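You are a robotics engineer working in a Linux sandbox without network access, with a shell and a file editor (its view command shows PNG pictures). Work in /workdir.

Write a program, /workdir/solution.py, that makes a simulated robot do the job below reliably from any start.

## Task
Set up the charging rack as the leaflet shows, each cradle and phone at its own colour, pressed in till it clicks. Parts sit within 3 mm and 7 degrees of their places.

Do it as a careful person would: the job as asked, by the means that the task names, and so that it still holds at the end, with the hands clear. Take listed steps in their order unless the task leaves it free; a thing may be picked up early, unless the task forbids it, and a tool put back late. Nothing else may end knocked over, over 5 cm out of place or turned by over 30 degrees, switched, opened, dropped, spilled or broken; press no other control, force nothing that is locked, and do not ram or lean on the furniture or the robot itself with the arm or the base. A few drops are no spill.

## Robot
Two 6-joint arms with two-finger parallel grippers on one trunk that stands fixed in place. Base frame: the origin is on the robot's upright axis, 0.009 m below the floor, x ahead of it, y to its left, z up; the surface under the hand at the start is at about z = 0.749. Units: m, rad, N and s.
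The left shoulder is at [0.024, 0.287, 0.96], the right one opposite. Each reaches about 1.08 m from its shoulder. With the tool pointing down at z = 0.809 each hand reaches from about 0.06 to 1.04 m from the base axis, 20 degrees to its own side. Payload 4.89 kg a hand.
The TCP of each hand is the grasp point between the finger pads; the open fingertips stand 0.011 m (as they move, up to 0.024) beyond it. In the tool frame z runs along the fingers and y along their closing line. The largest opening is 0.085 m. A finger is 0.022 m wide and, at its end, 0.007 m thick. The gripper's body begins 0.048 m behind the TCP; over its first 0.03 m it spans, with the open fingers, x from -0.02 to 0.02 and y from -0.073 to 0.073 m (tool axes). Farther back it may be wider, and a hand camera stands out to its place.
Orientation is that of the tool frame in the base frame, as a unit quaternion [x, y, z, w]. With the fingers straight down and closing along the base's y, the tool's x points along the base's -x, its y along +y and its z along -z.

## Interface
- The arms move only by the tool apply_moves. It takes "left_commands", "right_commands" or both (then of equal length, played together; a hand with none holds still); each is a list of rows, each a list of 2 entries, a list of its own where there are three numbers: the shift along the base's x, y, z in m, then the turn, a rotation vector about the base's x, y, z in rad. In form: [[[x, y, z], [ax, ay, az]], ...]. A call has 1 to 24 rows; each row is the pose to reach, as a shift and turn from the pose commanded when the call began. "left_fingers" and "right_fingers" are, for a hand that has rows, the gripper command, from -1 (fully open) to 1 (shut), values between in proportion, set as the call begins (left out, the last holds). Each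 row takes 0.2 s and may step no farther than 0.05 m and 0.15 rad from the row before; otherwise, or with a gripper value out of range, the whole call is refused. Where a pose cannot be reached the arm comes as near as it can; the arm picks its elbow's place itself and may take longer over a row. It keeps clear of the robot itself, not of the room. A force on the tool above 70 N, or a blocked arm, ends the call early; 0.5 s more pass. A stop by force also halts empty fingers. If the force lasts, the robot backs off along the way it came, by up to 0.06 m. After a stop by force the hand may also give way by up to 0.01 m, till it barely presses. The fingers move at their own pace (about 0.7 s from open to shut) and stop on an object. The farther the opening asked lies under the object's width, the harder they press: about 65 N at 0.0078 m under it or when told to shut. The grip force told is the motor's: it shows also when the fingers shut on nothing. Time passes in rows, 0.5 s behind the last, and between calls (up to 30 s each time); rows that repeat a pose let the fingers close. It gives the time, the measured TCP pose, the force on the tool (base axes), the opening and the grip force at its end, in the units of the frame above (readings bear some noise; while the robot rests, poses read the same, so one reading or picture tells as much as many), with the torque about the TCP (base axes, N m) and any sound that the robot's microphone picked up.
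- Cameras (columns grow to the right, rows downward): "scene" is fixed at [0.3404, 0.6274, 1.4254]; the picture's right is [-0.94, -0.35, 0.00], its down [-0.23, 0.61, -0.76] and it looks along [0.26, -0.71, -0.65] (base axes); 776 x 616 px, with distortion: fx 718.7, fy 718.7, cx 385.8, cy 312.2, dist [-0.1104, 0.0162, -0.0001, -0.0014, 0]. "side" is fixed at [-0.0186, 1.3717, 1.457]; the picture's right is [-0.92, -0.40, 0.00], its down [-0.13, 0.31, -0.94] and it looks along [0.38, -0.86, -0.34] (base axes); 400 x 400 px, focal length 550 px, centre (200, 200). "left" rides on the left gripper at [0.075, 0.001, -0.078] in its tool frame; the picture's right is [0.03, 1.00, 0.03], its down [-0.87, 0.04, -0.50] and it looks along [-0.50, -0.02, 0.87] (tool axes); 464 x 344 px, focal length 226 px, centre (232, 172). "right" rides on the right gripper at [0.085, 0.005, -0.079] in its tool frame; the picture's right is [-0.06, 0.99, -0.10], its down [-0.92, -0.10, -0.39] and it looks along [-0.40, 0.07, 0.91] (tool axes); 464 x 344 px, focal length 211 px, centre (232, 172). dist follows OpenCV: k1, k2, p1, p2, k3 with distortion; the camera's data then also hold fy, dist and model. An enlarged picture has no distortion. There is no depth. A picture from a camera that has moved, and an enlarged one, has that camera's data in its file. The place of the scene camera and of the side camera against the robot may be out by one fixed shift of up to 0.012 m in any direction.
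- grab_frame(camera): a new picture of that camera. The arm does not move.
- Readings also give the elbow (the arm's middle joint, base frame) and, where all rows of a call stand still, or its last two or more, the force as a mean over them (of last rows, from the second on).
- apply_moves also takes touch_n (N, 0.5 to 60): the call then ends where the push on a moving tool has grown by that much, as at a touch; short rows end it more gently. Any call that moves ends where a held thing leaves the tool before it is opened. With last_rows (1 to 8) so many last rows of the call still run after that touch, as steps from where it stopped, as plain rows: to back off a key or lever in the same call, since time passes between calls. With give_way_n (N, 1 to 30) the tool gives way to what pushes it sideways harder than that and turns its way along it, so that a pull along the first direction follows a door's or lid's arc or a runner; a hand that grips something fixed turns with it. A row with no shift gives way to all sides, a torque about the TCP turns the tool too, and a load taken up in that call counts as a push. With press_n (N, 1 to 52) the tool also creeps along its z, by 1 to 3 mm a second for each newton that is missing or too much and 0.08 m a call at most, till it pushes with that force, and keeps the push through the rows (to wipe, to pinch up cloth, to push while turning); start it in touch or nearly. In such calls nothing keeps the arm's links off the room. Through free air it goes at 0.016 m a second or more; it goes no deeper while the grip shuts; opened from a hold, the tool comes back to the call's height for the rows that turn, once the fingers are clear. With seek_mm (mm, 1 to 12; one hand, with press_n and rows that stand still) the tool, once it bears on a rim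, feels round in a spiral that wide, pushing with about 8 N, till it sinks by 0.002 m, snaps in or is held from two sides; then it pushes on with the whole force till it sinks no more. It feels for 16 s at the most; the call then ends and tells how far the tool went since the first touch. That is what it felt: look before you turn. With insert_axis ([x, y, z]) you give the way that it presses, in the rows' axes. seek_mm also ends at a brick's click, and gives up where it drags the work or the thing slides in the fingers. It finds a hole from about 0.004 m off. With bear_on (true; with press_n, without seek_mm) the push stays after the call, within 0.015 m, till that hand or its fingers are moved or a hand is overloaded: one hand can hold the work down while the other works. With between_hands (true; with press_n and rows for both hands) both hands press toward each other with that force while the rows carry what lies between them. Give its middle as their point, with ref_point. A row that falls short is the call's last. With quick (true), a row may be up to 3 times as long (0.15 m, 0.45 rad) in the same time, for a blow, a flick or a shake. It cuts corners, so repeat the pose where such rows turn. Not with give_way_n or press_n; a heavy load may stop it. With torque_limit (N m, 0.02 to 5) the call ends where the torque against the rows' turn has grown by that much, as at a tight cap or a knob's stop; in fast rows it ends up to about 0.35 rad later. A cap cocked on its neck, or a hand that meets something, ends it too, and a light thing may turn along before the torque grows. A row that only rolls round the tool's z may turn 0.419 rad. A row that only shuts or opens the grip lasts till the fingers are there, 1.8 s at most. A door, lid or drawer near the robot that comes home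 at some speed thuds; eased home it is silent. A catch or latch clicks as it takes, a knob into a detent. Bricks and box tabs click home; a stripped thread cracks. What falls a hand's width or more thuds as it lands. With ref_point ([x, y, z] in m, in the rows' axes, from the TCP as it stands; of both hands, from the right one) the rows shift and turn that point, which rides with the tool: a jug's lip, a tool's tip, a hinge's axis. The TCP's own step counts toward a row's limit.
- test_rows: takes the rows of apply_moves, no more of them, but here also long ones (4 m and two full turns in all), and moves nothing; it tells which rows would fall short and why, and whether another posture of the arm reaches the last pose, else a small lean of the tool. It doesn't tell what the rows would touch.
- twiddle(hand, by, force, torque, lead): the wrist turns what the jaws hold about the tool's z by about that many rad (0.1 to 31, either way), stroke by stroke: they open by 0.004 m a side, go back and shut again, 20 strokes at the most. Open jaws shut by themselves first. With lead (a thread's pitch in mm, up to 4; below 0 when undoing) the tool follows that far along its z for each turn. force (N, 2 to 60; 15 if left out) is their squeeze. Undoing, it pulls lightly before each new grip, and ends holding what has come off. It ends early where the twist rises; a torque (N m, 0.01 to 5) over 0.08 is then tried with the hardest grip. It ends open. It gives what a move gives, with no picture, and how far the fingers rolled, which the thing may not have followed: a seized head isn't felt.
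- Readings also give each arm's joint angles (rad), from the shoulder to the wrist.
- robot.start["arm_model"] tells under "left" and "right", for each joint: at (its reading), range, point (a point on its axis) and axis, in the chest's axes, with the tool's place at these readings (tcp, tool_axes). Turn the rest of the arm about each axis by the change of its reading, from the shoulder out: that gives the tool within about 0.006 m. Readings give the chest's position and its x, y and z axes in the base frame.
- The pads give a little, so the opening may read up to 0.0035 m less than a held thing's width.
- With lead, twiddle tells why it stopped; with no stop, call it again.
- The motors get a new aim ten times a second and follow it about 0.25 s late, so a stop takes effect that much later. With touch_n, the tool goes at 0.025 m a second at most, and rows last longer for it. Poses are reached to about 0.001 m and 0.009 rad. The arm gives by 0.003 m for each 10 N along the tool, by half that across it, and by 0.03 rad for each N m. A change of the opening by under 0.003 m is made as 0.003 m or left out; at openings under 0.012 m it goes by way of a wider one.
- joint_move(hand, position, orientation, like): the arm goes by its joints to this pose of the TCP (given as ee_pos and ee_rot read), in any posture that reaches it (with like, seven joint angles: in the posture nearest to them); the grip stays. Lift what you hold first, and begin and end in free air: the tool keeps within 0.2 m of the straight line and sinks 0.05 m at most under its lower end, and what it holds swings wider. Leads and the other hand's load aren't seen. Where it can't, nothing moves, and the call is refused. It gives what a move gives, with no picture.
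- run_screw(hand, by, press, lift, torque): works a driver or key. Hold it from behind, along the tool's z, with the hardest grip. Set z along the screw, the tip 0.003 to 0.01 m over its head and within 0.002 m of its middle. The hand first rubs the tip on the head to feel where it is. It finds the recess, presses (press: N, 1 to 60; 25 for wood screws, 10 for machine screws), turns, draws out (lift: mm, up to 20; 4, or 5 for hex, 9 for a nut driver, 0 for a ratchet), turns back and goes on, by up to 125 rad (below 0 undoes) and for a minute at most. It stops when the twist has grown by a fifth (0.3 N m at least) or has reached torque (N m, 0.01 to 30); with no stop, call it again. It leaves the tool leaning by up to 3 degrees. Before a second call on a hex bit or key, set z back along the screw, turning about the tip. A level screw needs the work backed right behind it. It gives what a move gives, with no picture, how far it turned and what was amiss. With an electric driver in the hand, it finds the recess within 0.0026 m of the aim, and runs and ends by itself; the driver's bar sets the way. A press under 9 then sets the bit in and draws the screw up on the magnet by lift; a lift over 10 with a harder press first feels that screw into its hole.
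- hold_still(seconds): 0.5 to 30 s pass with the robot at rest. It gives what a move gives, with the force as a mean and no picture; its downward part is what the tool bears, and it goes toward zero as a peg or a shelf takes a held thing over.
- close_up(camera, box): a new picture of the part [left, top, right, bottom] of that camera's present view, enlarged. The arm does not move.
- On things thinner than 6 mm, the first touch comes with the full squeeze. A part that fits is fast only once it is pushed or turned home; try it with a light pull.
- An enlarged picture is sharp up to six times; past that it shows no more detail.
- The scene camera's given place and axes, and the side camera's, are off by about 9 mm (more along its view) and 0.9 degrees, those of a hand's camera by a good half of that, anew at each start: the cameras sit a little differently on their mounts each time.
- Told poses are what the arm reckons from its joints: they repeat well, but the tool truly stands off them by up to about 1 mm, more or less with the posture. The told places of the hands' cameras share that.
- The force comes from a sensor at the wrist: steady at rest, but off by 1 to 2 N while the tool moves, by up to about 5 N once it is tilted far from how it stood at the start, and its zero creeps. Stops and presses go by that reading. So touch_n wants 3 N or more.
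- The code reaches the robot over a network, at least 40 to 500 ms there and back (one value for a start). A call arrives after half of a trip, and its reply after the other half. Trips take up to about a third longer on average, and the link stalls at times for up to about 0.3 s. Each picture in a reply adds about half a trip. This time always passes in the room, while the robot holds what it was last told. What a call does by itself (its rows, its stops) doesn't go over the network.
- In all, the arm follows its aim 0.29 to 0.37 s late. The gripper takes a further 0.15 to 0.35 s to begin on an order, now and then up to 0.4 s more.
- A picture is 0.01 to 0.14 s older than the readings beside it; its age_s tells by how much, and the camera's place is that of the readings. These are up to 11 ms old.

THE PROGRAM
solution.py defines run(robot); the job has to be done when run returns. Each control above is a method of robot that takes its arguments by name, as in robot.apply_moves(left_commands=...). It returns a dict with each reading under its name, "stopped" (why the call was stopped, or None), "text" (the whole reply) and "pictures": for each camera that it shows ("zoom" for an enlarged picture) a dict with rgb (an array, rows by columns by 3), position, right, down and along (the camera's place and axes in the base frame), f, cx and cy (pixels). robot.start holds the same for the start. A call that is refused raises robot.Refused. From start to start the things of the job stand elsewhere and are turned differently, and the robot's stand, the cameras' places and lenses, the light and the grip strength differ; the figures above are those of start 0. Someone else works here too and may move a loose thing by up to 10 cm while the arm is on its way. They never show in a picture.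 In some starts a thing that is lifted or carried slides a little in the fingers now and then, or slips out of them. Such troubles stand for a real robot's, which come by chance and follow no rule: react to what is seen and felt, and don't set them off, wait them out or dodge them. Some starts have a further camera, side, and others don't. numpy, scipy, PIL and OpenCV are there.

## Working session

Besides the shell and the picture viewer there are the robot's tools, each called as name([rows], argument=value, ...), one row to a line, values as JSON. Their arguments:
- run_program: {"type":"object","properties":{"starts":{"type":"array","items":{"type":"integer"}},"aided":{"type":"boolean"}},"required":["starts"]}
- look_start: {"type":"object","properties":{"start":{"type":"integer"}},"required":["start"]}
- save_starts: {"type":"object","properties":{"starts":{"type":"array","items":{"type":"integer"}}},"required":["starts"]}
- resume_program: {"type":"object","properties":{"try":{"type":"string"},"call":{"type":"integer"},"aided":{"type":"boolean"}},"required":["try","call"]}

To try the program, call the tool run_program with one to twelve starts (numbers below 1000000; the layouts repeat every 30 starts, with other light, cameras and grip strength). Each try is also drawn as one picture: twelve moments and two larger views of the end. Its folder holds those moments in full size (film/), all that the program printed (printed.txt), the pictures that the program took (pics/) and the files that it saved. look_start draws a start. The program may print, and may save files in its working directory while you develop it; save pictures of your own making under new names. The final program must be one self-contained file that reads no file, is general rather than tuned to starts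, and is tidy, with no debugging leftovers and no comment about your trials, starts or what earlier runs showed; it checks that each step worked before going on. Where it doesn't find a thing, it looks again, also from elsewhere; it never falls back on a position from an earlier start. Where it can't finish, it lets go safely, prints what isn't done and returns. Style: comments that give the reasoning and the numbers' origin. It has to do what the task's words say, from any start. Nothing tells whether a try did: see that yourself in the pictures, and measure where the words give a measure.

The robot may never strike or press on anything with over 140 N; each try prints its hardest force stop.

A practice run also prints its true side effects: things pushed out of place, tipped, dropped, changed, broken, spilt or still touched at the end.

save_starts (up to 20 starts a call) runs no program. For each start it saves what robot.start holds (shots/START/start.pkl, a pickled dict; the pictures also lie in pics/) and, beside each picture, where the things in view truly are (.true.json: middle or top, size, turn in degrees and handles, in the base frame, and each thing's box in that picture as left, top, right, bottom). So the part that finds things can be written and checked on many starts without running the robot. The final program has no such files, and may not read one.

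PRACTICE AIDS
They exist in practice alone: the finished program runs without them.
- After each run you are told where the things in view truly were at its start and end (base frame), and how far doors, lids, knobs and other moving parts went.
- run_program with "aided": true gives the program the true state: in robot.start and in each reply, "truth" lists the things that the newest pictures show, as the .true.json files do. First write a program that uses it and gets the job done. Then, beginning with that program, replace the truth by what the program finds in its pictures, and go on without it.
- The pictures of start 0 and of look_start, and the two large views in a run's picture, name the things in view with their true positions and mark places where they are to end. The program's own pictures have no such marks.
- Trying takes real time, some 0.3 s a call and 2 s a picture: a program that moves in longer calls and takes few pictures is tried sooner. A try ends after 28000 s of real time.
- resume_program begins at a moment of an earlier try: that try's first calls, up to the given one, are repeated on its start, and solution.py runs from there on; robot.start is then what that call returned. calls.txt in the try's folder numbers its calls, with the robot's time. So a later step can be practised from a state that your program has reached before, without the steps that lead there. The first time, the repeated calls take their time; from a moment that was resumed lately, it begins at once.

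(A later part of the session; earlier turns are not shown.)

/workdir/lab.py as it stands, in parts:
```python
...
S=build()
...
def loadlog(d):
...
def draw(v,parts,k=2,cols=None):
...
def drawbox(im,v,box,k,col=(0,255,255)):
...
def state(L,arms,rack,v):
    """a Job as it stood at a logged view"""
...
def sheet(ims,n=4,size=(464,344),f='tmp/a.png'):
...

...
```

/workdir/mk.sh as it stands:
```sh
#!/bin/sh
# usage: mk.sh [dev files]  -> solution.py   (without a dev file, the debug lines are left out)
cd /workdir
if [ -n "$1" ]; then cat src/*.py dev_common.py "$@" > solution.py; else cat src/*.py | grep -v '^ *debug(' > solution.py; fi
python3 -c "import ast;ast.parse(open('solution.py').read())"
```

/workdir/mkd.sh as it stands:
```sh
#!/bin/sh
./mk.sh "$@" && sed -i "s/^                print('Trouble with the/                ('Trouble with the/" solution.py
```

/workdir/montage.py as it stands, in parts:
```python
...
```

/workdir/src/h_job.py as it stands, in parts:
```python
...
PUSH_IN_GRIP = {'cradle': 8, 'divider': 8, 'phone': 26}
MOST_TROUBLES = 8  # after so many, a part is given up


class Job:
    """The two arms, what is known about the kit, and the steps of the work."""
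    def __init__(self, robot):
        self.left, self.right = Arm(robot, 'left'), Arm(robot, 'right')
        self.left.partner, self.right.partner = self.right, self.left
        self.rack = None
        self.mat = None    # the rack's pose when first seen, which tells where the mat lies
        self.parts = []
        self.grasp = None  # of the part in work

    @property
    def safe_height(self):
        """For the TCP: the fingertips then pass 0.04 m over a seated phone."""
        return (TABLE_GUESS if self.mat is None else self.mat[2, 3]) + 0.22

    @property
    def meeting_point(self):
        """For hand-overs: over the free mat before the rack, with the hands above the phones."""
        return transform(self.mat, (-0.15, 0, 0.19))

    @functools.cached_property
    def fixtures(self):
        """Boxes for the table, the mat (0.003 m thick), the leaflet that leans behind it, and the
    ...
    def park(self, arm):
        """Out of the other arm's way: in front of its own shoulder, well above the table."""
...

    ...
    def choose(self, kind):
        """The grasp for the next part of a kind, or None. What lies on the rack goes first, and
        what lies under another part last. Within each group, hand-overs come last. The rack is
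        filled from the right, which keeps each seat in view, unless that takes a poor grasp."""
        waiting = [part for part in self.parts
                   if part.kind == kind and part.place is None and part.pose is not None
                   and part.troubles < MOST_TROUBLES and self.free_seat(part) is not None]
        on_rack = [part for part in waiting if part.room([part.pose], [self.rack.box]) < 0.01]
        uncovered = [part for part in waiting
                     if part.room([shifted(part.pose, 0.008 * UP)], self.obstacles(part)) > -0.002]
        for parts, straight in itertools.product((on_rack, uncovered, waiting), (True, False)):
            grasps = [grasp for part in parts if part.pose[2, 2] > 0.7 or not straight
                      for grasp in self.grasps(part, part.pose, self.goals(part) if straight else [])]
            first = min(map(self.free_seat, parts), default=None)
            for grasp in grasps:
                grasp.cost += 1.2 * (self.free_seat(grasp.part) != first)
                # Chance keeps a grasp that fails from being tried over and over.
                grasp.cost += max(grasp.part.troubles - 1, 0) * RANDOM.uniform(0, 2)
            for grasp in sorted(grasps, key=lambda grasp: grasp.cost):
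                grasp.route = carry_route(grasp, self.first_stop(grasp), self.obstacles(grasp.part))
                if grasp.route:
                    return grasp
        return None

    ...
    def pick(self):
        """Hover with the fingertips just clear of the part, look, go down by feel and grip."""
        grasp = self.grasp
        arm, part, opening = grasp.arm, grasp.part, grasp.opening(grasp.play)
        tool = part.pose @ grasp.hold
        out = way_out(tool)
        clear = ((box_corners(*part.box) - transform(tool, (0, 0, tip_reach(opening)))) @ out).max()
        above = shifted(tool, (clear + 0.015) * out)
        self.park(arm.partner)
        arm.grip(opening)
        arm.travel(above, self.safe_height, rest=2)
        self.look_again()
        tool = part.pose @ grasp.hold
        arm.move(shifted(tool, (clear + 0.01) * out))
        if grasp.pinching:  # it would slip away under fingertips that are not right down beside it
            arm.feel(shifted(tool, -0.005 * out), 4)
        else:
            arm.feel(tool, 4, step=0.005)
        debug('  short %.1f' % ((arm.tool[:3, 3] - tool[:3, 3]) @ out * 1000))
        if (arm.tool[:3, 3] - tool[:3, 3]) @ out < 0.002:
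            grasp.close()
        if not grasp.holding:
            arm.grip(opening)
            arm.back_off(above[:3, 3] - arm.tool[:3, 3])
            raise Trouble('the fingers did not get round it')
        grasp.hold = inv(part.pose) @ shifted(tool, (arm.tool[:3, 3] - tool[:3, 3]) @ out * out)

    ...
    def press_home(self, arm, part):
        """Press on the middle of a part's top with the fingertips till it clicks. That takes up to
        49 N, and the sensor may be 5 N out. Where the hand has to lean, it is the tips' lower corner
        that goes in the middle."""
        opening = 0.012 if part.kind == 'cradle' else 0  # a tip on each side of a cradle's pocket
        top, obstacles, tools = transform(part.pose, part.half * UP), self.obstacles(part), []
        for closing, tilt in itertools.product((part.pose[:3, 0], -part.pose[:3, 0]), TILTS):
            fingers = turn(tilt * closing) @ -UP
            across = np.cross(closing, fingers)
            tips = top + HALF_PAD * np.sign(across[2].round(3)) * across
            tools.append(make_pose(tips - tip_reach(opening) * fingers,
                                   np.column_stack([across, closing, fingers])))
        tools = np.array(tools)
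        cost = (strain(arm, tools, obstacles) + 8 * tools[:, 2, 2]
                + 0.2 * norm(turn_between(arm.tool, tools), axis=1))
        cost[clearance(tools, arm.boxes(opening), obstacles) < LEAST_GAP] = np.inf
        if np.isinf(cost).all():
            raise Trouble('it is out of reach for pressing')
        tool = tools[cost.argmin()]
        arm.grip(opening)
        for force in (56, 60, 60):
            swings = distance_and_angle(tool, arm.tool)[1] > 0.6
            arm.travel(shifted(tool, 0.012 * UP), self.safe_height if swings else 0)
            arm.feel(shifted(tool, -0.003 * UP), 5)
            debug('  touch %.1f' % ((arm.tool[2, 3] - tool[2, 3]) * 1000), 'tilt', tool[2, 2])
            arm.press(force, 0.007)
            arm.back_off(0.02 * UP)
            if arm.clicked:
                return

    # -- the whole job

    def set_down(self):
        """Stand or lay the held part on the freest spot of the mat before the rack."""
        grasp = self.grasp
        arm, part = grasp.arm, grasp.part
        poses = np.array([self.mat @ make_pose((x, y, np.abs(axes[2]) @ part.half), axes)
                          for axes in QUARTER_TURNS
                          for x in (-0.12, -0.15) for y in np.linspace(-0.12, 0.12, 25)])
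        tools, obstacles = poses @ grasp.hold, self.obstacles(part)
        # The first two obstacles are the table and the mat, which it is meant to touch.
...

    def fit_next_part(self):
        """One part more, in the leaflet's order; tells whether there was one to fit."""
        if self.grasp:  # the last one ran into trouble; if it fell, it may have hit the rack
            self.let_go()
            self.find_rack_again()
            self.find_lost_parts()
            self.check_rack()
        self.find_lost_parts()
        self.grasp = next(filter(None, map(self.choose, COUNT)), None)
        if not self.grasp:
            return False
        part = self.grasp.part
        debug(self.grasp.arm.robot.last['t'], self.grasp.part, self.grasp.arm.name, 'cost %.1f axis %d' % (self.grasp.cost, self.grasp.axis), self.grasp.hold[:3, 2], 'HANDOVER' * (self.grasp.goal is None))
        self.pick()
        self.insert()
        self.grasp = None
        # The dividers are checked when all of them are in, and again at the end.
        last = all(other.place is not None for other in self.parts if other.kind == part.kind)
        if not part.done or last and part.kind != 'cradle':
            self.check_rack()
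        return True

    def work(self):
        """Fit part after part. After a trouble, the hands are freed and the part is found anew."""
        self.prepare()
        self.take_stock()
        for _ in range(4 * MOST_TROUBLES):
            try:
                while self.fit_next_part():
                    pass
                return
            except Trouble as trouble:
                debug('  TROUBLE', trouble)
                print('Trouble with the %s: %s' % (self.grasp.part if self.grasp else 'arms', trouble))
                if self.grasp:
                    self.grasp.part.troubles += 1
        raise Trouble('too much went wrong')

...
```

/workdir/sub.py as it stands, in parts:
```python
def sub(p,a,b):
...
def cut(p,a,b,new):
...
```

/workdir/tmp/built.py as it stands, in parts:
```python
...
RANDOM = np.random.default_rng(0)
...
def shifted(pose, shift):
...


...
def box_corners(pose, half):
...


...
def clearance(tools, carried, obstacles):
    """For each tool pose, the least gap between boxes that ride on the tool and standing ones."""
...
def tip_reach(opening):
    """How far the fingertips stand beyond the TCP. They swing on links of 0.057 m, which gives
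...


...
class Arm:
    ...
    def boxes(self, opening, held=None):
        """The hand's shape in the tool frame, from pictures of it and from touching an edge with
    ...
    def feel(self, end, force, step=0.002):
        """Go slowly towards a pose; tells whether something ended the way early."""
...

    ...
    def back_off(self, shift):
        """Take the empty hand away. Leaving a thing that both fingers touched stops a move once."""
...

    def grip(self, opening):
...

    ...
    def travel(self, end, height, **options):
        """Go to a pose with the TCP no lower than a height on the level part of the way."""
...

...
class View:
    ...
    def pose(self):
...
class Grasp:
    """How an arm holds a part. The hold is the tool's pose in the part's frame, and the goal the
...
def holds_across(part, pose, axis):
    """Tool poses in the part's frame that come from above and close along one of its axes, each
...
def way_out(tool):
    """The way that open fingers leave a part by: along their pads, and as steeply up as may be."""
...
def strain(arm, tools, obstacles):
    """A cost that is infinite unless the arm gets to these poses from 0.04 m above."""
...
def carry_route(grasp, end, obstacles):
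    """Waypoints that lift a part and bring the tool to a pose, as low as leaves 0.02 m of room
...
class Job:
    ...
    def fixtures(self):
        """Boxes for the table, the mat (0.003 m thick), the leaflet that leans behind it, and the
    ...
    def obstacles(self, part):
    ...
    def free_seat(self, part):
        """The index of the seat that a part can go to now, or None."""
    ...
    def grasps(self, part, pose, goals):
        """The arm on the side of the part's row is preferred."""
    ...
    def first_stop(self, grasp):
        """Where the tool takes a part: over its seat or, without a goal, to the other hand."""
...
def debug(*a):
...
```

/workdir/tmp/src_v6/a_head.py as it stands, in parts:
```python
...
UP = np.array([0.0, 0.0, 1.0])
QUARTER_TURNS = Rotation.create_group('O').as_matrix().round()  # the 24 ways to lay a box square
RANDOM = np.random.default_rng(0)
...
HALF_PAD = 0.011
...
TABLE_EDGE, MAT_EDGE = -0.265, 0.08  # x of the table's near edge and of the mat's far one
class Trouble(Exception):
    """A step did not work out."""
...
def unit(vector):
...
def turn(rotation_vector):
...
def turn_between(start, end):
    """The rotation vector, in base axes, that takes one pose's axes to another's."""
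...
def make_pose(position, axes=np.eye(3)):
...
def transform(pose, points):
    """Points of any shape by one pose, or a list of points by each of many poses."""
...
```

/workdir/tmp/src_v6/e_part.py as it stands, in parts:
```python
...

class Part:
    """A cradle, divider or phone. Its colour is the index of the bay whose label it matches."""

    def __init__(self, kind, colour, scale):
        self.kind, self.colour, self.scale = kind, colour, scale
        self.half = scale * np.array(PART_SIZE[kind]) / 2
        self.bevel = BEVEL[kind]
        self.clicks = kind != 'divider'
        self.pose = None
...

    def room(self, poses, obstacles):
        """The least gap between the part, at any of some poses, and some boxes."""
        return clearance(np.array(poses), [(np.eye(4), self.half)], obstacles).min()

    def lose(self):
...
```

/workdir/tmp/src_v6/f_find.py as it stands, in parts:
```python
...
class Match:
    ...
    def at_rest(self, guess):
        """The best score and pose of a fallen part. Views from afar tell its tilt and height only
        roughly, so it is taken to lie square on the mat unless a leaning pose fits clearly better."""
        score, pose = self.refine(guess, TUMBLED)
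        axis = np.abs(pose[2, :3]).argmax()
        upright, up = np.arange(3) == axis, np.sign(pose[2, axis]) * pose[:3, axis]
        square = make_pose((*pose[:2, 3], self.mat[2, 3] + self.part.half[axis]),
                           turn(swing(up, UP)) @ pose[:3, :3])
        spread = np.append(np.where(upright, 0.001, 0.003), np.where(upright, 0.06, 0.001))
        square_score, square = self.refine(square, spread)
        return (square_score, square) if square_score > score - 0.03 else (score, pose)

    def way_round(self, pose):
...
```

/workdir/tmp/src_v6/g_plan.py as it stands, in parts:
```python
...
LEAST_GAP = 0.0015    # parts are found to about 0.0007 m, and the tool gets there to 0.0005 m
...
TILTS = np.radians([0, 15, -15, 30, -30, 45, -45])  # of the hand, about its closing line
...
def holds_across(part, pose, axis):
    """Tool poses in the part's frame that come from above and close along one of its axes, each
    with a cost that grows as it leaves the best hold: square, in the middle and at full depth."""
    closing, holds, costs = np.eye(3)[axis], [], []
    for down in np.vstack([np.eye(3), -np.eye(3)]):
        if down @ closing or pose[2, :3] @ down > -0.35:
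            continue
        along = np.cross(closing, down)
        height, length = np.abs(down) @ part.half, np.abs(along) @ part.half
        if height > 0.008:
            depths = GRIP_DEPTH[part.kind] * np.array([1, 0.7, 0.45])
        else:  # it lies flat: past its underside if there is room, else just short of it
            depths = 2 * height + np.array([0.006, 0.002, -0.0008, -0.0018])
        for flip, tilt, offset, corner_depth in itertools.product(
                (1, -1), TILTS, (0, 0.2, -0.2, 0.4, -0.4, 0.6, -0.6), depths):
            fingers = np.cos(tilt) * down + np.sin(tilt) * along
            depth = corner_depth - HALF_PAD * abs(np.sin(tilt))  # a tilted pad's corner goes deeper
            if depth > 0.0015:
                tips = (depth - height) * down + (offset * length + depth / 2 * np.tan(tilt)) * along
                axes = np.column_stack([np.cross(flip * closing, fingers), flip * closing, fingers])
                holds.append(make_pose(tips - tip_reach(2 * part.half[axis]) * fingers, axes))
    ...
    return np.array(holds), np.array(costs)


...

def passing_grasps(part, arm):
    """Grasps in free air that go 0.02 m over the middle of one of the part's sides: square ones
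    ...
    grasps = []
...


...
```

View /workdir/tmp/a.png

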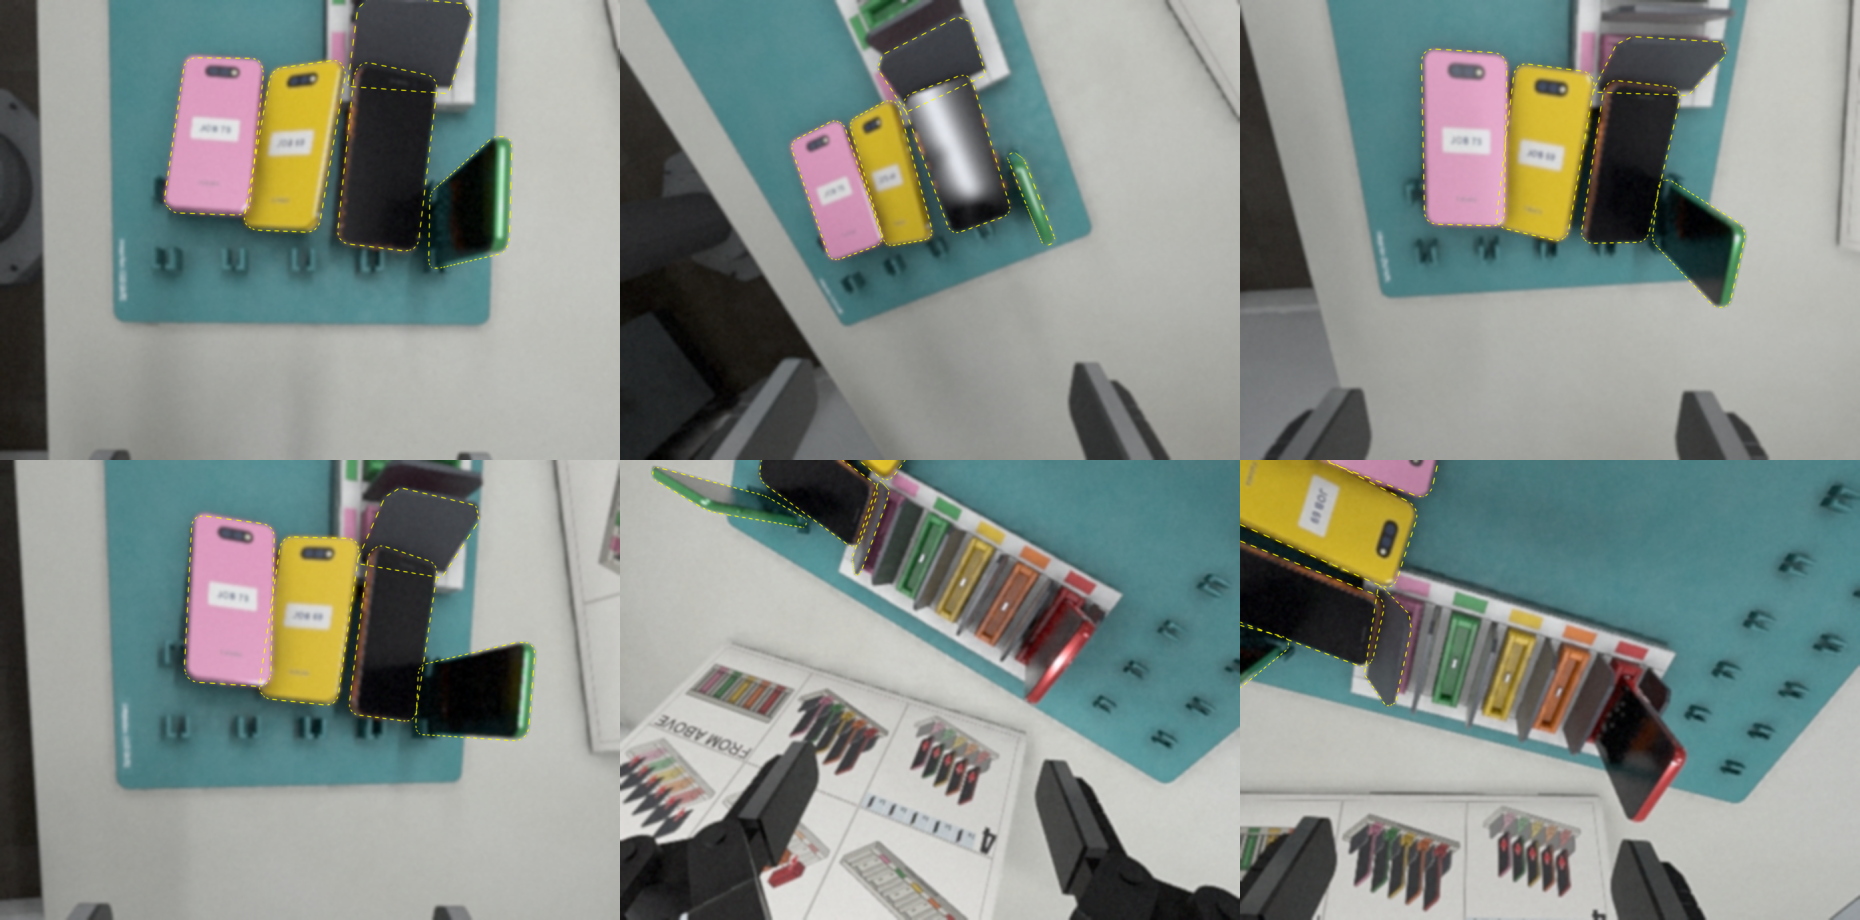

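```bash
cd /workdir && cat > t44.py <<'EOF'
from lab import *
L,arms,views,rack=loadlog('runs/022_start65')
v=[v for v in views if v.tag.startswith('look_again')][-1]
j=state(L,arms,rack,v)
for p in j.parts:
    if p.place is None:
        print(p,'seat',j.free_seat(p))
        O=j.obstacles(p)
        for axis in range(3):
            if 2*p.half[axis]>0.081 or abs(p.pose[2,axis])>0.72: continue
            holds,hc=S.holds_across(p,p.pose,axis)
            for arm in arms.values():
                hand=S.Grasp(p,arm,holds[0]).hand; t=p.pose@holds; c=S.strain(arm,t,O); ok=np.isfinite(c)
                t=t[ok]
                if not len(t): print('  ',axis,arm.name,'unreachable'); continue
                gap=np.min([S.clearance(S.shifted(t,o*S.way_out(t)),hand(0.003),O) for o in (0,.025,.05,.08)],0)
                print('  ',axis,arm.name,len(holds),ok.sum(),'best gap %.1f'%(gap.max()*1000),(gap>0.0015).sum())
        G=j.grasps(p,p.pose,[])
        print('   routes',[S.carry_route(g,j.first_stop(g),O) is not None for g in G])
EOF
python3 t44.py
```

```text
divider seat None
   0 left 294 173 best gap -8.9 0
   0 right 294 54 best gap -9.9 0
   1 left 462 126 best gap 3.5 34
   1 right 462 98 best gap 9.0 53
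   routes [True, True, True, True]
phone for bay 1 from the right seat None
   1 left 308 264 best gap 5.2 46
   1 right 308 280 best gap 5.2 46
   routes [True, True, True, True]
phone for bay 2 from the right seat 1
   0 left 294 10 best gap 50.0 10
   0 right 294 128 best gap 50.0 128
   1 left 294 42 best gap 50.0 42
   1 right 294 64 best gap 50.0 64
   routes [True, True, True, True, True, True, True, True]
phone for bay 3 from the right seat 2
   1 left 308 264 best gap -13.2 0
   1 right 308 280 best gap -13.2 0
   routes []
phone for bay 4 from the right seat 3
   1 left 308 34 best gap -1.5 0
   1 right 308 158 best gap -11.9 0
   routes []
```

```bash
cd /workdir && python3 - <<'EOF'
from sub import *
sub('g_plan.py','def passing_grasps(part, arm):','''def fingertip_pose(arm, spots, closings, opening, obstacles):
    """The best tool pose that has the fingertips on the first of some spots and is clear at all of
    them, or None. Where the hand has to lean, it is the tips' lower corner that goes there."""
    tools = []
    for line, flip, tilt in itertools.product(closings, (1, -1), TILTS):
        fingers = turn(tilt * line) @ -UP
        across = np.cross(flip * line, fingers)
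        tips = spots[0] + HALF_PAD * np.sign(across[2].round(3)) * across
        tools.append(make_pose(tips - tip_reach(opening) * fingers,
                               np.column_stack([across, flip * line, fingers])))
    tools = np.array(tools)
    cost = 8 * tools[:, 2, 2] + 0.2 * norm(turn_between(arm.tool, tools), axis=1)
    for there in (shifted(tools, spot - spots[0]) for spot in spots):
        cost += strain(arm, there, obstacles)
        cost[clearance(there, arm.boxes(opening), obstacles) < LEAST_GAP] = np.inf
    return tools[cost.argmin()] if np.isfinite(cost).any() else None


def passing_grasps(part, arm):''')
cut('h_job.py','        """Press on the middle of a part','        arm.grip(opening)\n        for force in','''        """Press on the middle of a part's top with the fingertips till it clicks. That takes up to
        49 N, and the sensor may be 5 N out."""
        opening = 0.012 if part.kind == 'cradle' else 0  # a tip on each side of a cradle's pocket
        top = transform(part.pose, part.half * UP)
        tool = fingertip_pose(arm, [top], [part.pose[:3, 0]], opening, self.obstacles(part))
        if tool is None:
            raise Trouble('it is out of reach for pressing')
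''')
sub('h_job.py','''    # -- the whole job

    def set_down(self):''','''    # -- when things go wrong

    def set_down(self):''')
sub('h_job.py','''    def fit_next_part(self):''','''    def make_room(self):
        """Fallen parts can lie so close together that none can be taken. Then the one with the
        freest way is pushed on by 0.05 m, with the shut fingertips. Tells whether one was."""
        pushes = []
        for part, side in itertools.product(self.parts, SIDES[SIDES[:, 0] == 0]):
            if part.waiting and abs(part.pose[2, 0]) > 0.85:
                way = unit(part.pose[:3, :3] @ side * (1, 1, 0))
                # It is thought a little raised, so that what it lies on doesn't count.
                path = [shifted(part.pose, far * way + 0.004 * UP) for far in (0.015, 0.03, 0.05)]
                if transform(inv(self.mat), path[-1][:3, 3])[0] > TABLE_EDGE + 0.07:
                    room = part.room(path, self.obstacles(part)) - 0.003 * part.troubles
                    pushes.append((room, part, transform(part.pose, -side * part.half), way))
        pushes.sort(key=lambda push: -push[0])
        for (_, part, edge, way), arm in itertools.product(pushes, (self.right, self.left)):
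            spots = edge + np.outer((-0.02, 0.01, 0.04), way)
            tool = fingertip_pose(arm, spots, [way, np.cross(way, UP)], 0, self.obstacles(part))
            if tool is not None:
                debug(arm.robot.last['t'], 'SHOVE', part, arm.name, way, _)
                part.troubles += 1
                part.lose()
                self.park(arm.partner)
                arm.grip(0)
                arm.travel(shifted(tool, 0.03 * UP), self.safe_height)
                arm.feel(tool, 4)
                arm.feel(shifted(arm.tool, spots[-1] - spots[0]), 8, step=0.005)
                debug('  shoved', (arm.tool - tool)[:3, 3] * 1000)
                arm.back_off(0.03 * UP - 0.01 * way)
                return True
        return False

    # -- the whole job

    def fit_next_part(self):''')
sub('h_job.py','while self.fit_next_part():','while self.fit_next_part() or self.make_room():')
sub('h_job.py','''        waiting = [part for part in self.parts
                   if part.kind == kind and part.place is None and part.pose is not None
                   and part.troubles < MOST_TROUBLES and self.free_seat(part) is not None]
''','''        waiting = [part for part in self.parts
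                   if part.kind == kind and part.waiting and self.free_seat(part) is not None]
''')
sub('h_job.py','MOST_TROUBLES = 8  # after so many, a part is given up\n','')
sub('e_part.py','class Part:','MOST_TROUBLES = 8  # after so many, a part is given up\n\n\nclass Part:')
sub('e_part.py','''    def room(self''','''    @property
    def waiting(self):
        return self.pose is not None and self.place is None and self.troubles < MOST_TROUBLES

    def room(self''')
sub('a_head.py','QUARTER_TURNS =','SIDES = np.vstack([np.eye(3), -np.eye(3)])\nQUARTER_TURNS =')
sub('g_plan.py','for down in np.vstack([np.eye(3), -np.eye(3)]):','for down in SIDES:')
EOF
./mkd.sh dev_run.py dev_state.py; grep -n "^[0-9]" runs/022_start65/calls.txt | tail -3
```

```text
542:542 1178.7 s apply_moves
543:543 1182.0 s apply_moves
544:544 1182.0 s grab_frame
```

resume_program(try="019_start65", call=440, aided=true)

```text
start 65: the program ran to its end; ended at 1866 s after 393 calls; force stops 0; side effects: none; picture: runs/023_start65/film.png
truly, at the start (base frame, m): grey divider middle [0.675, 0.285, 0.774], turned -36.0 degrees; grey divider middle [0.717, 0.288, 0.774], turned -176.0 degrees; grey divider middle [0.76, 0.291, 0.774], turned -134.0 degrees; grey divider middle [0.803, 0.295, 0.774], turned 41.0 degrees; grey divider middle [0.846, 0.298, 0.774], turned -176.0 degrees; grey divider middle [0.889, 0.301, 0.774], turned -37.0 degrees; red cradle middle [0.713, -0.059, 0.758], turned -83.0 degrees; red phone middle [0.698, -0.155, 0.808], turned -173.0 degrees; orange cradle middle [0.694, 0.186, 0.758], turned 75.0 degrees; orange phone middle [0.866, -0.131, 0.808], turned -126.0 degrees; yellow cradle middle [0.72, 0.139, 0.758], turned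 90.0 degrees; yellow phone middle [0.823, -0.136, 0.808], turned 58.0 degrees; green cradle middle [0.734, 0.068, 0.758], turned 77.0 degrees; green phone middle [0.917, -0.127, 0.808], turned -176.0 degrees; pink cradle middle [0.716, 0.007, 0.758], turned -84.0 degrees; pink phone middle [0.763, -0.145, 0.808], turned 74.0 degrees
truly, at the end (base frame, m): grey divider middle [0.867, 0.107, 0.786], turned -86.0 degrees; grey divider middle [0.864, 0.151, 0.786], turned -86.0 degrees; grey divider middle [0.878, -0.028, 0.786], turned 95.0 degrees; grey divider middle [0.874, 0.017, 0.786], turned 94.0 degrees; grey divider middle [0.86, 0.196, 0.786], turned -86.0 degrees; grey divider middle [0.871, 0.062, 0.786], turned -86.0 degrees; red cradle middle [0.862, 0.174, 0.769], turned 95.0 degrees; red phone middle [0.862, 0.174, 0.831], turned -86.0 degrees; orange cradle middle [0.865, 0.129, 0.769], turned 95.0 degrees; orange phone middle [0.865, 0.129, 0.831], turned -86.0 degrees; yellow cradle middle [0.869, 0.084, 0.769], turned 94.0 degrees; yellow phone middle [0.799, -0.082, 0.768], turned -2.0 degrees; green cradle middle [0.872, 0.04, 0.769], turned 95.0 degrees; green phone middle [0.872, 0.04, 0.831], turned -86.0 degrees; pink cradle middle [0.876, -0.005, 0.769], turned -85.0 degrees; pink phone middle [0.758, 0.138, 0.751], turned -164.0 degrees
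Not done: the phone for bay 1 from the right
Not done: the phone for bay 3 from the right
VERDICT 16 [('yellow phone', np.float64(190.5), 84, 90), ('pink phone', np.float64(202.3), -78, 90)]
```

```bash
cd /workdir && cut -c1-130 runs/023_start65/debug.txt | sed 's/ from the right//' | grep -v "merit $" | grep -v "review divider" | tail -n +24
```

```text
1169.1 SHOVE phone for bay 1 right [-0.  1. -0.] 0.00018281524728424106
  shoved [-1.1 59.9 -0.4]
  review phone for bay 3 None 0.65 1.0 2.1
  review phone for bay 4 None 0.46 0.9 1.2
  search phone for bay 1 0.70 [745.4 -61.5 761.3] [-97.1  -8.6 -22.2]
1214.6 SHOVE phone for bay 1 right [-0.  1. -0.] -0.0028365869606428043
  shoved [-2.5 60.4  0.5]
  review phone for bay 3 None 0.71 3.1 12.0
  review phone for bay 4 None 0.46 0.3 1.0
  search phone for bay 1 0.73 [743.4 -42.6 748.9] [-100.   -0.    0.]
1272.5 SHOVE phone for bay 1 right [0. 1. 0.] -0.006408163732450815
  shoved [ 0.6 60.6 -0.3]
  review phone for bay 3 None 0.74 1.3 2.6
  review phone for bay 4 None 0.45 0.9 1.1
  search phone for bay 1 0.69 [744.6   4.2 748.5] [-100.    0.    0.]
1328.7 SHOVE phone for bay 1 right [-1.  0.  0.] -0.005395481992056117
  shoved [-59.9   0.5  -0.5]
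  review phone for bay 3 None 0.73 2.2 2.3
  search phone for bay 1 0.76 [703.8   2.6 748. ] [-100.    0.   -0.]
1385.0 phone for bay 4 right cost 7.2 axis 1 [-1.   0.   0.3] HANDOVER
  again 0.47 0.47 [-0.2  0.2  0. ]
  short 1.9
  held 0.73 [ 0.5 -0.1 -0.2] [ 0.1 -0.9 -0.3]
  held 0.42 [-0.   0.2 -0.8] [-0.2  0.   0. ]
  proud 1.1 []
  pressed [-3.1  1.3 13.8] [-0.3 -0.1 -1.2] [-0.   0.  -9.2] ['snap']
1503.7 divider right cost 3.7 axis 2 [-1.   0.3 -0. ] HANDOVER
  again 0.41 0.38 [-0.  -0.  -0.3]
  short 13.0
  TROUBLE the fingers did not get round it
  review phone for bay 3 None 0.90 1.6 1.0
  search divider 0.43 [874.8 -12.7 788.3] [58.4 -0.3 81.2]
1585.9 divider right cost 8.8 axis 1 [-0.7 -0.  -0.7] 
  again 0.61 0.60 [-0.2  0.7 -0.2]
  short -5.0
  held 0.73 [-1.1 -0.  -0.4] [-0.6 -0.4 -0.9]
  proud -0.1 []
  pressed [0.2 0.7 9. ] [ 0.  -0.4  0. ] [-0.3  0.  -4.6] []
1657.7 SHOVE phone for bay 1 right [-0.  1. -0.] -0.0089878369834141
  shoved [-0.8 60.2  0.5]
  review phone for bay 3 None 0.79 0.4 1.1
  search phone for bay 1 0.72 [704.7  48.5 747.9] [-100.    0.    0.]
1706.4 SHOVE phone for bay 1 right [-0.  1.  0.] -0.012011621400933425
  shoved [-0.6 59.7  0.6]
  search phone for bay 1 0.71 [705.5  94.1 748.2] [-100.    0.    0.]
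1765.0 SHOVE phone for bay 1 right [0. 1. 0.] -0.014701496305877729
  shoved [ 0.6 59.6  0.3]
  search phone for bay 1 0.73 [707.  139.5 748.1] [-100.    0.    0.]
1823.5 SHOVE phone for bay 1 right [ 1. -0. -0.] -0.01780227576457723
  shoved [59.1 -1.4 -0.3]
real 797.3992745876312
```

```bash
cd /workdir && sed -i "s/022_start65/023_start65/; s/^v=.*/v=views[-1]/" t44.py && sed -i "s/    if p.place is None:/    if p.place is None and p.pose is not None:/" t44.py && python3 t44.py && cat > t43.py <<'EOF'
from lab import *
L,arms,views,rack=loadlog('runs/023_start65')
idx=[i for i,v in enumerate(views) if v.tag=='look_round/survey' and v.reading['t']>1500]
j=state(L,arms,rack,views[-1]); print(j.mat[2,3])
ims=[]
for i in idx[0:7:2]+idx[21:28:4]:
    im=draw(views[i],[p for p in j.parts if p.place is None and p.pose is not None])
    for b in j.fixtures[15:]: drawbox(im,views[i],b,2,(255,0,255))
    ims.append(im)
sheet(ims,3,(620,460))
EOF
python3 t43.py
```

```text
phone for bay 3 from the right seat 2
   1 left 308 252 best gap -2.9 0
   1 right 308 252 best gap -2.9 0
   routes []
0.7467316418569525
```

View /workdir/tmp/a.png

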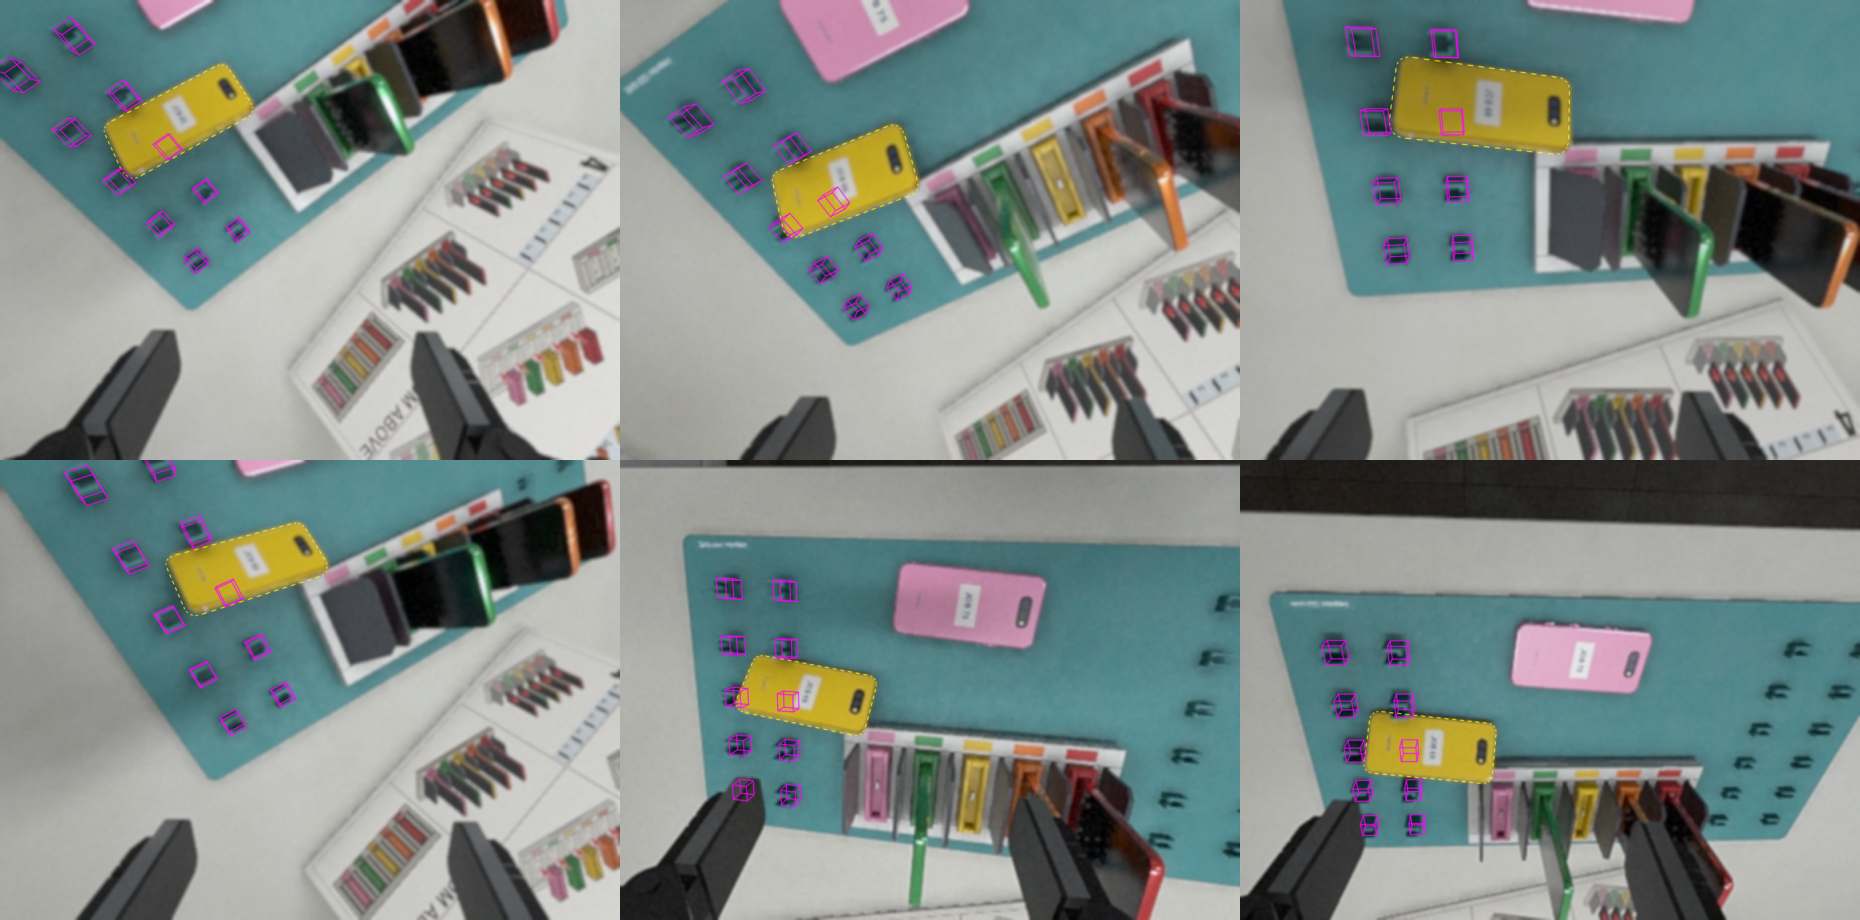

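```bash
cd /workdir && cat > t45.py <<'EOF'
from lab import *
np.set_printoptions(precision=1)
L,arms,views,rack=loadlog('runs/023_start65')
j=state(L,arms,rack,views[-1])
p=[p for p in j.parts if p.waiting][0]; print(p.pose[:3]*1000)
O=j.obstacles(p); holds,hc=S.holds_across(p,p.pose,1); arm=j.right
hand=S.Grasp(p,arm,holds[0]).hand(0.003); t=p.pose@holds
for k in np.flatnonzero(np.abs(holds[:,0,2])>0.99)[:28]:
    G=np.array([[S.clearance(t[k][None],[h],[o])[0] for o in O] for h in hand]); a,b=np.unravel_index(G.argmin(),G.shape)
    print(holds[k][:3,3]*1000,'%.1f'%(G.min()*1000),a,b)
EOF
python3 t45.py
```

```text
[[ 625.  -779.9   33.9  799.4]
 [   0.5   43.9  999.   -83.5]
 [-780.6 -624.4   27.9  767.6]]
[-8.8  0.   0. ] -10.6 1 1
[-12.8   0.    0. ] -7.4 1 1
[-15.6   0.    0. ] -5.3 1 1
[-16.6   0.    0. ] -4.5 1 1
[ -8.8   0.  -12.3] -10.9 1 1
[-12.8   0.  -12.3] -7.8 1 1
[-15.6   0.  -12.3] -5.6 1 1
[-16.6   0.  -12.3] -4.8 1 1
[-8.8  0.  12.3] -10.2 1 1
[-12.8   0.   12.3] -7.1 1 1
[-15.6   0.   12.3] -4.9 1 1
[-16.6   0.   12.3] -4.1 1 1
[ -8.8   0.  -24.7] -15.7 1 18
[-12.8   0.  -24.7] -15.7 1 18
[-15.6   0.  -24.7] -15.7 1 18
[-16.6   0.  -24.7] -15.7 1 18
[-8.8  0.  24.7] -9.9 1 1
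[-12.8   0.   24.7] -6.8 1 1
[-15.6   0.   24.7] -4.6 1 1
[-16.6   0.   24.7] -3.8 1 1
[ -8.8   0.  -37. ] -11.6 1 18
[-12.8   0.  -37. ] -11.6 1 18
[-15.6   0.  -37. ] -11.6 1 18
[-16.6   0.  -37. ] -11.6 1 18
[-8.8  0.  37. ] -9.5 1 1
[-12.8   0.   37. ] -6.4 1 1
[-15.6   0.   37. ] -4.2 1 1
[-16.6   0.   37. ] -3.4 1 1
```

```bash
cd /workdir && python3 - <<'EOF'
from sub import *
sub('f_find.py','''        return (square_score, square) if square_score > score - 0.03 else (score, pose)
''','''        if square_score > score - 0.03:
            score, pose = square_score, square
        sunk = self.mat[2, 3] - box_corners(pose, self.part.half)[:, 2].min()
        return score, shifted(pose, max(sunk, 0) * UP)
''')
cut('h_job.py','    def make_room(self):','            spots = edge + np.outer','''    def make_room(self):
        """Fallen parts can lie so that none can be taken or seated. Then one is pushed on by 0.05 m
        with the shut fingertips: one that has no grasp if possible, by its freest way. Tells
        whether there was one to push."""
        pushes = []
        for part in (part for part in self.parts if part.waiting and part.pose[2, 2] < 0.98):
            handicap = 0.02 * bool(self.grasps(part, part.pose, []))
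            for side in SIDES[np.abs(SIDES @ part.pose[2, :3]) < 0.75]:
                way = unit(part.pose[:3, :3] @ side * (1, 1, 0))
                # It is thought a little raised, so that what it lies on doesn't count.
                path = [shifted(part.pose, far * way + 0.004 * UP) for far in (0.015, 0.03, 0.05)]
                if transform(inv(self.mat), path[-1][:3, 3])[0] > TABLE_EDGE + 0.07:
                    cost = (handicap + part.troubles * RANDOM.uniform(0, 0.01)
                            - part.room(path, self.obstacles(part)))
                    pushes.append((cost, part, transform(part.pose, -side * part.half), way))
        pushes.sort(key=lambda push: push[0])
        for (_, part, edge, way), arm in itertools.product(pushes, (self.right, self.left)):
''')
EOF
./mkd.sh dev_run.py dev_state.py
```

```text
(no output)
```

resume_program(try="019_start65", call=440, aided=true)

```text
start 65: the program ran to its end; ended at 1928 s after 426 calls; force stops 0; side effects: none; picture: runs/024_start65/film.png
truly, at the start (base frame, m): grey divider middle [0.675, 0.285, 0.774], turned -36.0 degrees; grey divider middle [0.717, 0.288, 0.774], turned -176.0 degrees; grey divider middle [0.76, 0.291, 0.774], turned -134.0 degrees; grey divider middle [0.803, 0.295, 0.774], turned 41.0 degrees; grey divider middle [0.846, 0.298, 0.774], turned -176.0 degrees; grey divider middle [0.889, 0.301, 0.774], turned -37.0 degrees; red cradle middle [0.713, -0.059, 0.758], turned -83.0 degrees; red phone middle [0.698, -0.155, 0.808], turned -173.0 degrees; orange cradle middle [0.694, 0.186, 0.758], turned 75.0 degrees; orange phone middle [0.866, -0.131, 0.808], turned -126.0 degrees; yellow cradle middle [0.72, 0.139, 0.758], turned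 90.0 degrees; yellow phone middle [0.823, -0.136, 0.808], turned 58.0 degrees; green cradle middle [0.734, 0.068, 0.758], turned 77.0 degrees; green phone middle [0.917, -0.127, 0.808], turned -176.0 degrees; pink cradle middle [0.716, 0.007, 0.758], turned -84.0 degrees; pink phone middle [0.763, -0.145, 0.808], turned 74.0 degrees
truly, at the end (base frame, m): grey divider middle [0.867, 0.106, 0.786], turned -86.0 degrees; grey divider middle [0.864, 0.151, 0.786], turned -86.0 degrees; grey divider middle [0.878, -0.028, 0.786], turned 95.0 degrees; grey divider middle [0.874, 0.017, 0.786], turned 94.0 degrees; grey divider middle [0.86, 0.196, 0.786], turned -86.0 degrees; grey divider middle [0.871, 0.062, 0.786], turned -86.0 degrees; red cradle middle [0.862, 0.174, 0.769], turned 95.0 degrees; red phone middle [0.862, 0.174, 0.831], turned -86.0 degrees; orange cradle middle [0.865, 0.129, 0.769], turned 95.0 degrees; orange phone middle [0.865, 0.129, 0.831], turned -86.0 degrees; yellow cradle middle [0.869, 0.084, 0.769], turned 94.0 degrees; yellow phone middle [0.869, 0.084, 0.831], turned -85.0 degrees; green cradle middle [0.872, 0.04, 0.769], turned 95.0 degrees; green phone middle [0.872, 0.04, 0.831], turned -86.0 degrees; pink cradle middle [0.876, -0.005, 0.769], turned -85.0 degrees; pink phone middle [0.876, -0.005, 0.831], turned -86.0 degrees
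VERDICT 16 []
```

```bash
cd /workdir && cut -c1-110 runs/024_start65/debug.txt | sed 's/ from the right//' | grep "^[0-9]\|TROUB\|STOP\|HEARD"; cp -r src tmp/src_v7; sed -i 's/^SEED, KINDS, ROWS_LATER = .*/SEED, KINDS, ROWS_LATER = 1, list(ROWS), 16/' dev_drop.py; ./mkd.sh dev_run.py dev_drop.py
```

```text
948.7 phone for bay 5 left cost 1.8 axis 0 [ 0.  0. -1.] 
1005.9 phone for bay 3 right cost 4.5 axis 0 [ 0.   0.3 -1. ] 
  TROUBLE it has been moved
1114.2 phone for bay 2 right cost 3.5 axis 1 [-0.5  0.  -0.9] 
1172.0 SHOVE phone for bay 3 right [-0.1 -1.   0. ] 0.010228756943959052
1219.9 SHOVE phone for bay 3 right [-0.1 -1.   0. ] 0.005353029418742525
1282.8 SHOVE phone for bay 3 right [ 0.1  1.  -0. ] 0.007482541132105707
1344.0 phone for bay 4 right cost 5.8 axis 1 [-1.  -0.  -0.3] HANDOVER
1460.2 divider right cost 6.8 axis 1 [ 0.7  0.  -0.7] 
1529.4 phone for bay 1 right cost 7.1 axis 1 [1.  0.  0.3] HANDOVER
  TROUBLE it has been moved
1635.0 phone for bay 1 right cost 5.7 axis 1 [1.  0.  0.3] HANDOVER
1760.4 phone for bay 3 right cost 6.6 axis 1 [1.  0.  0.3] HANDOVER
```

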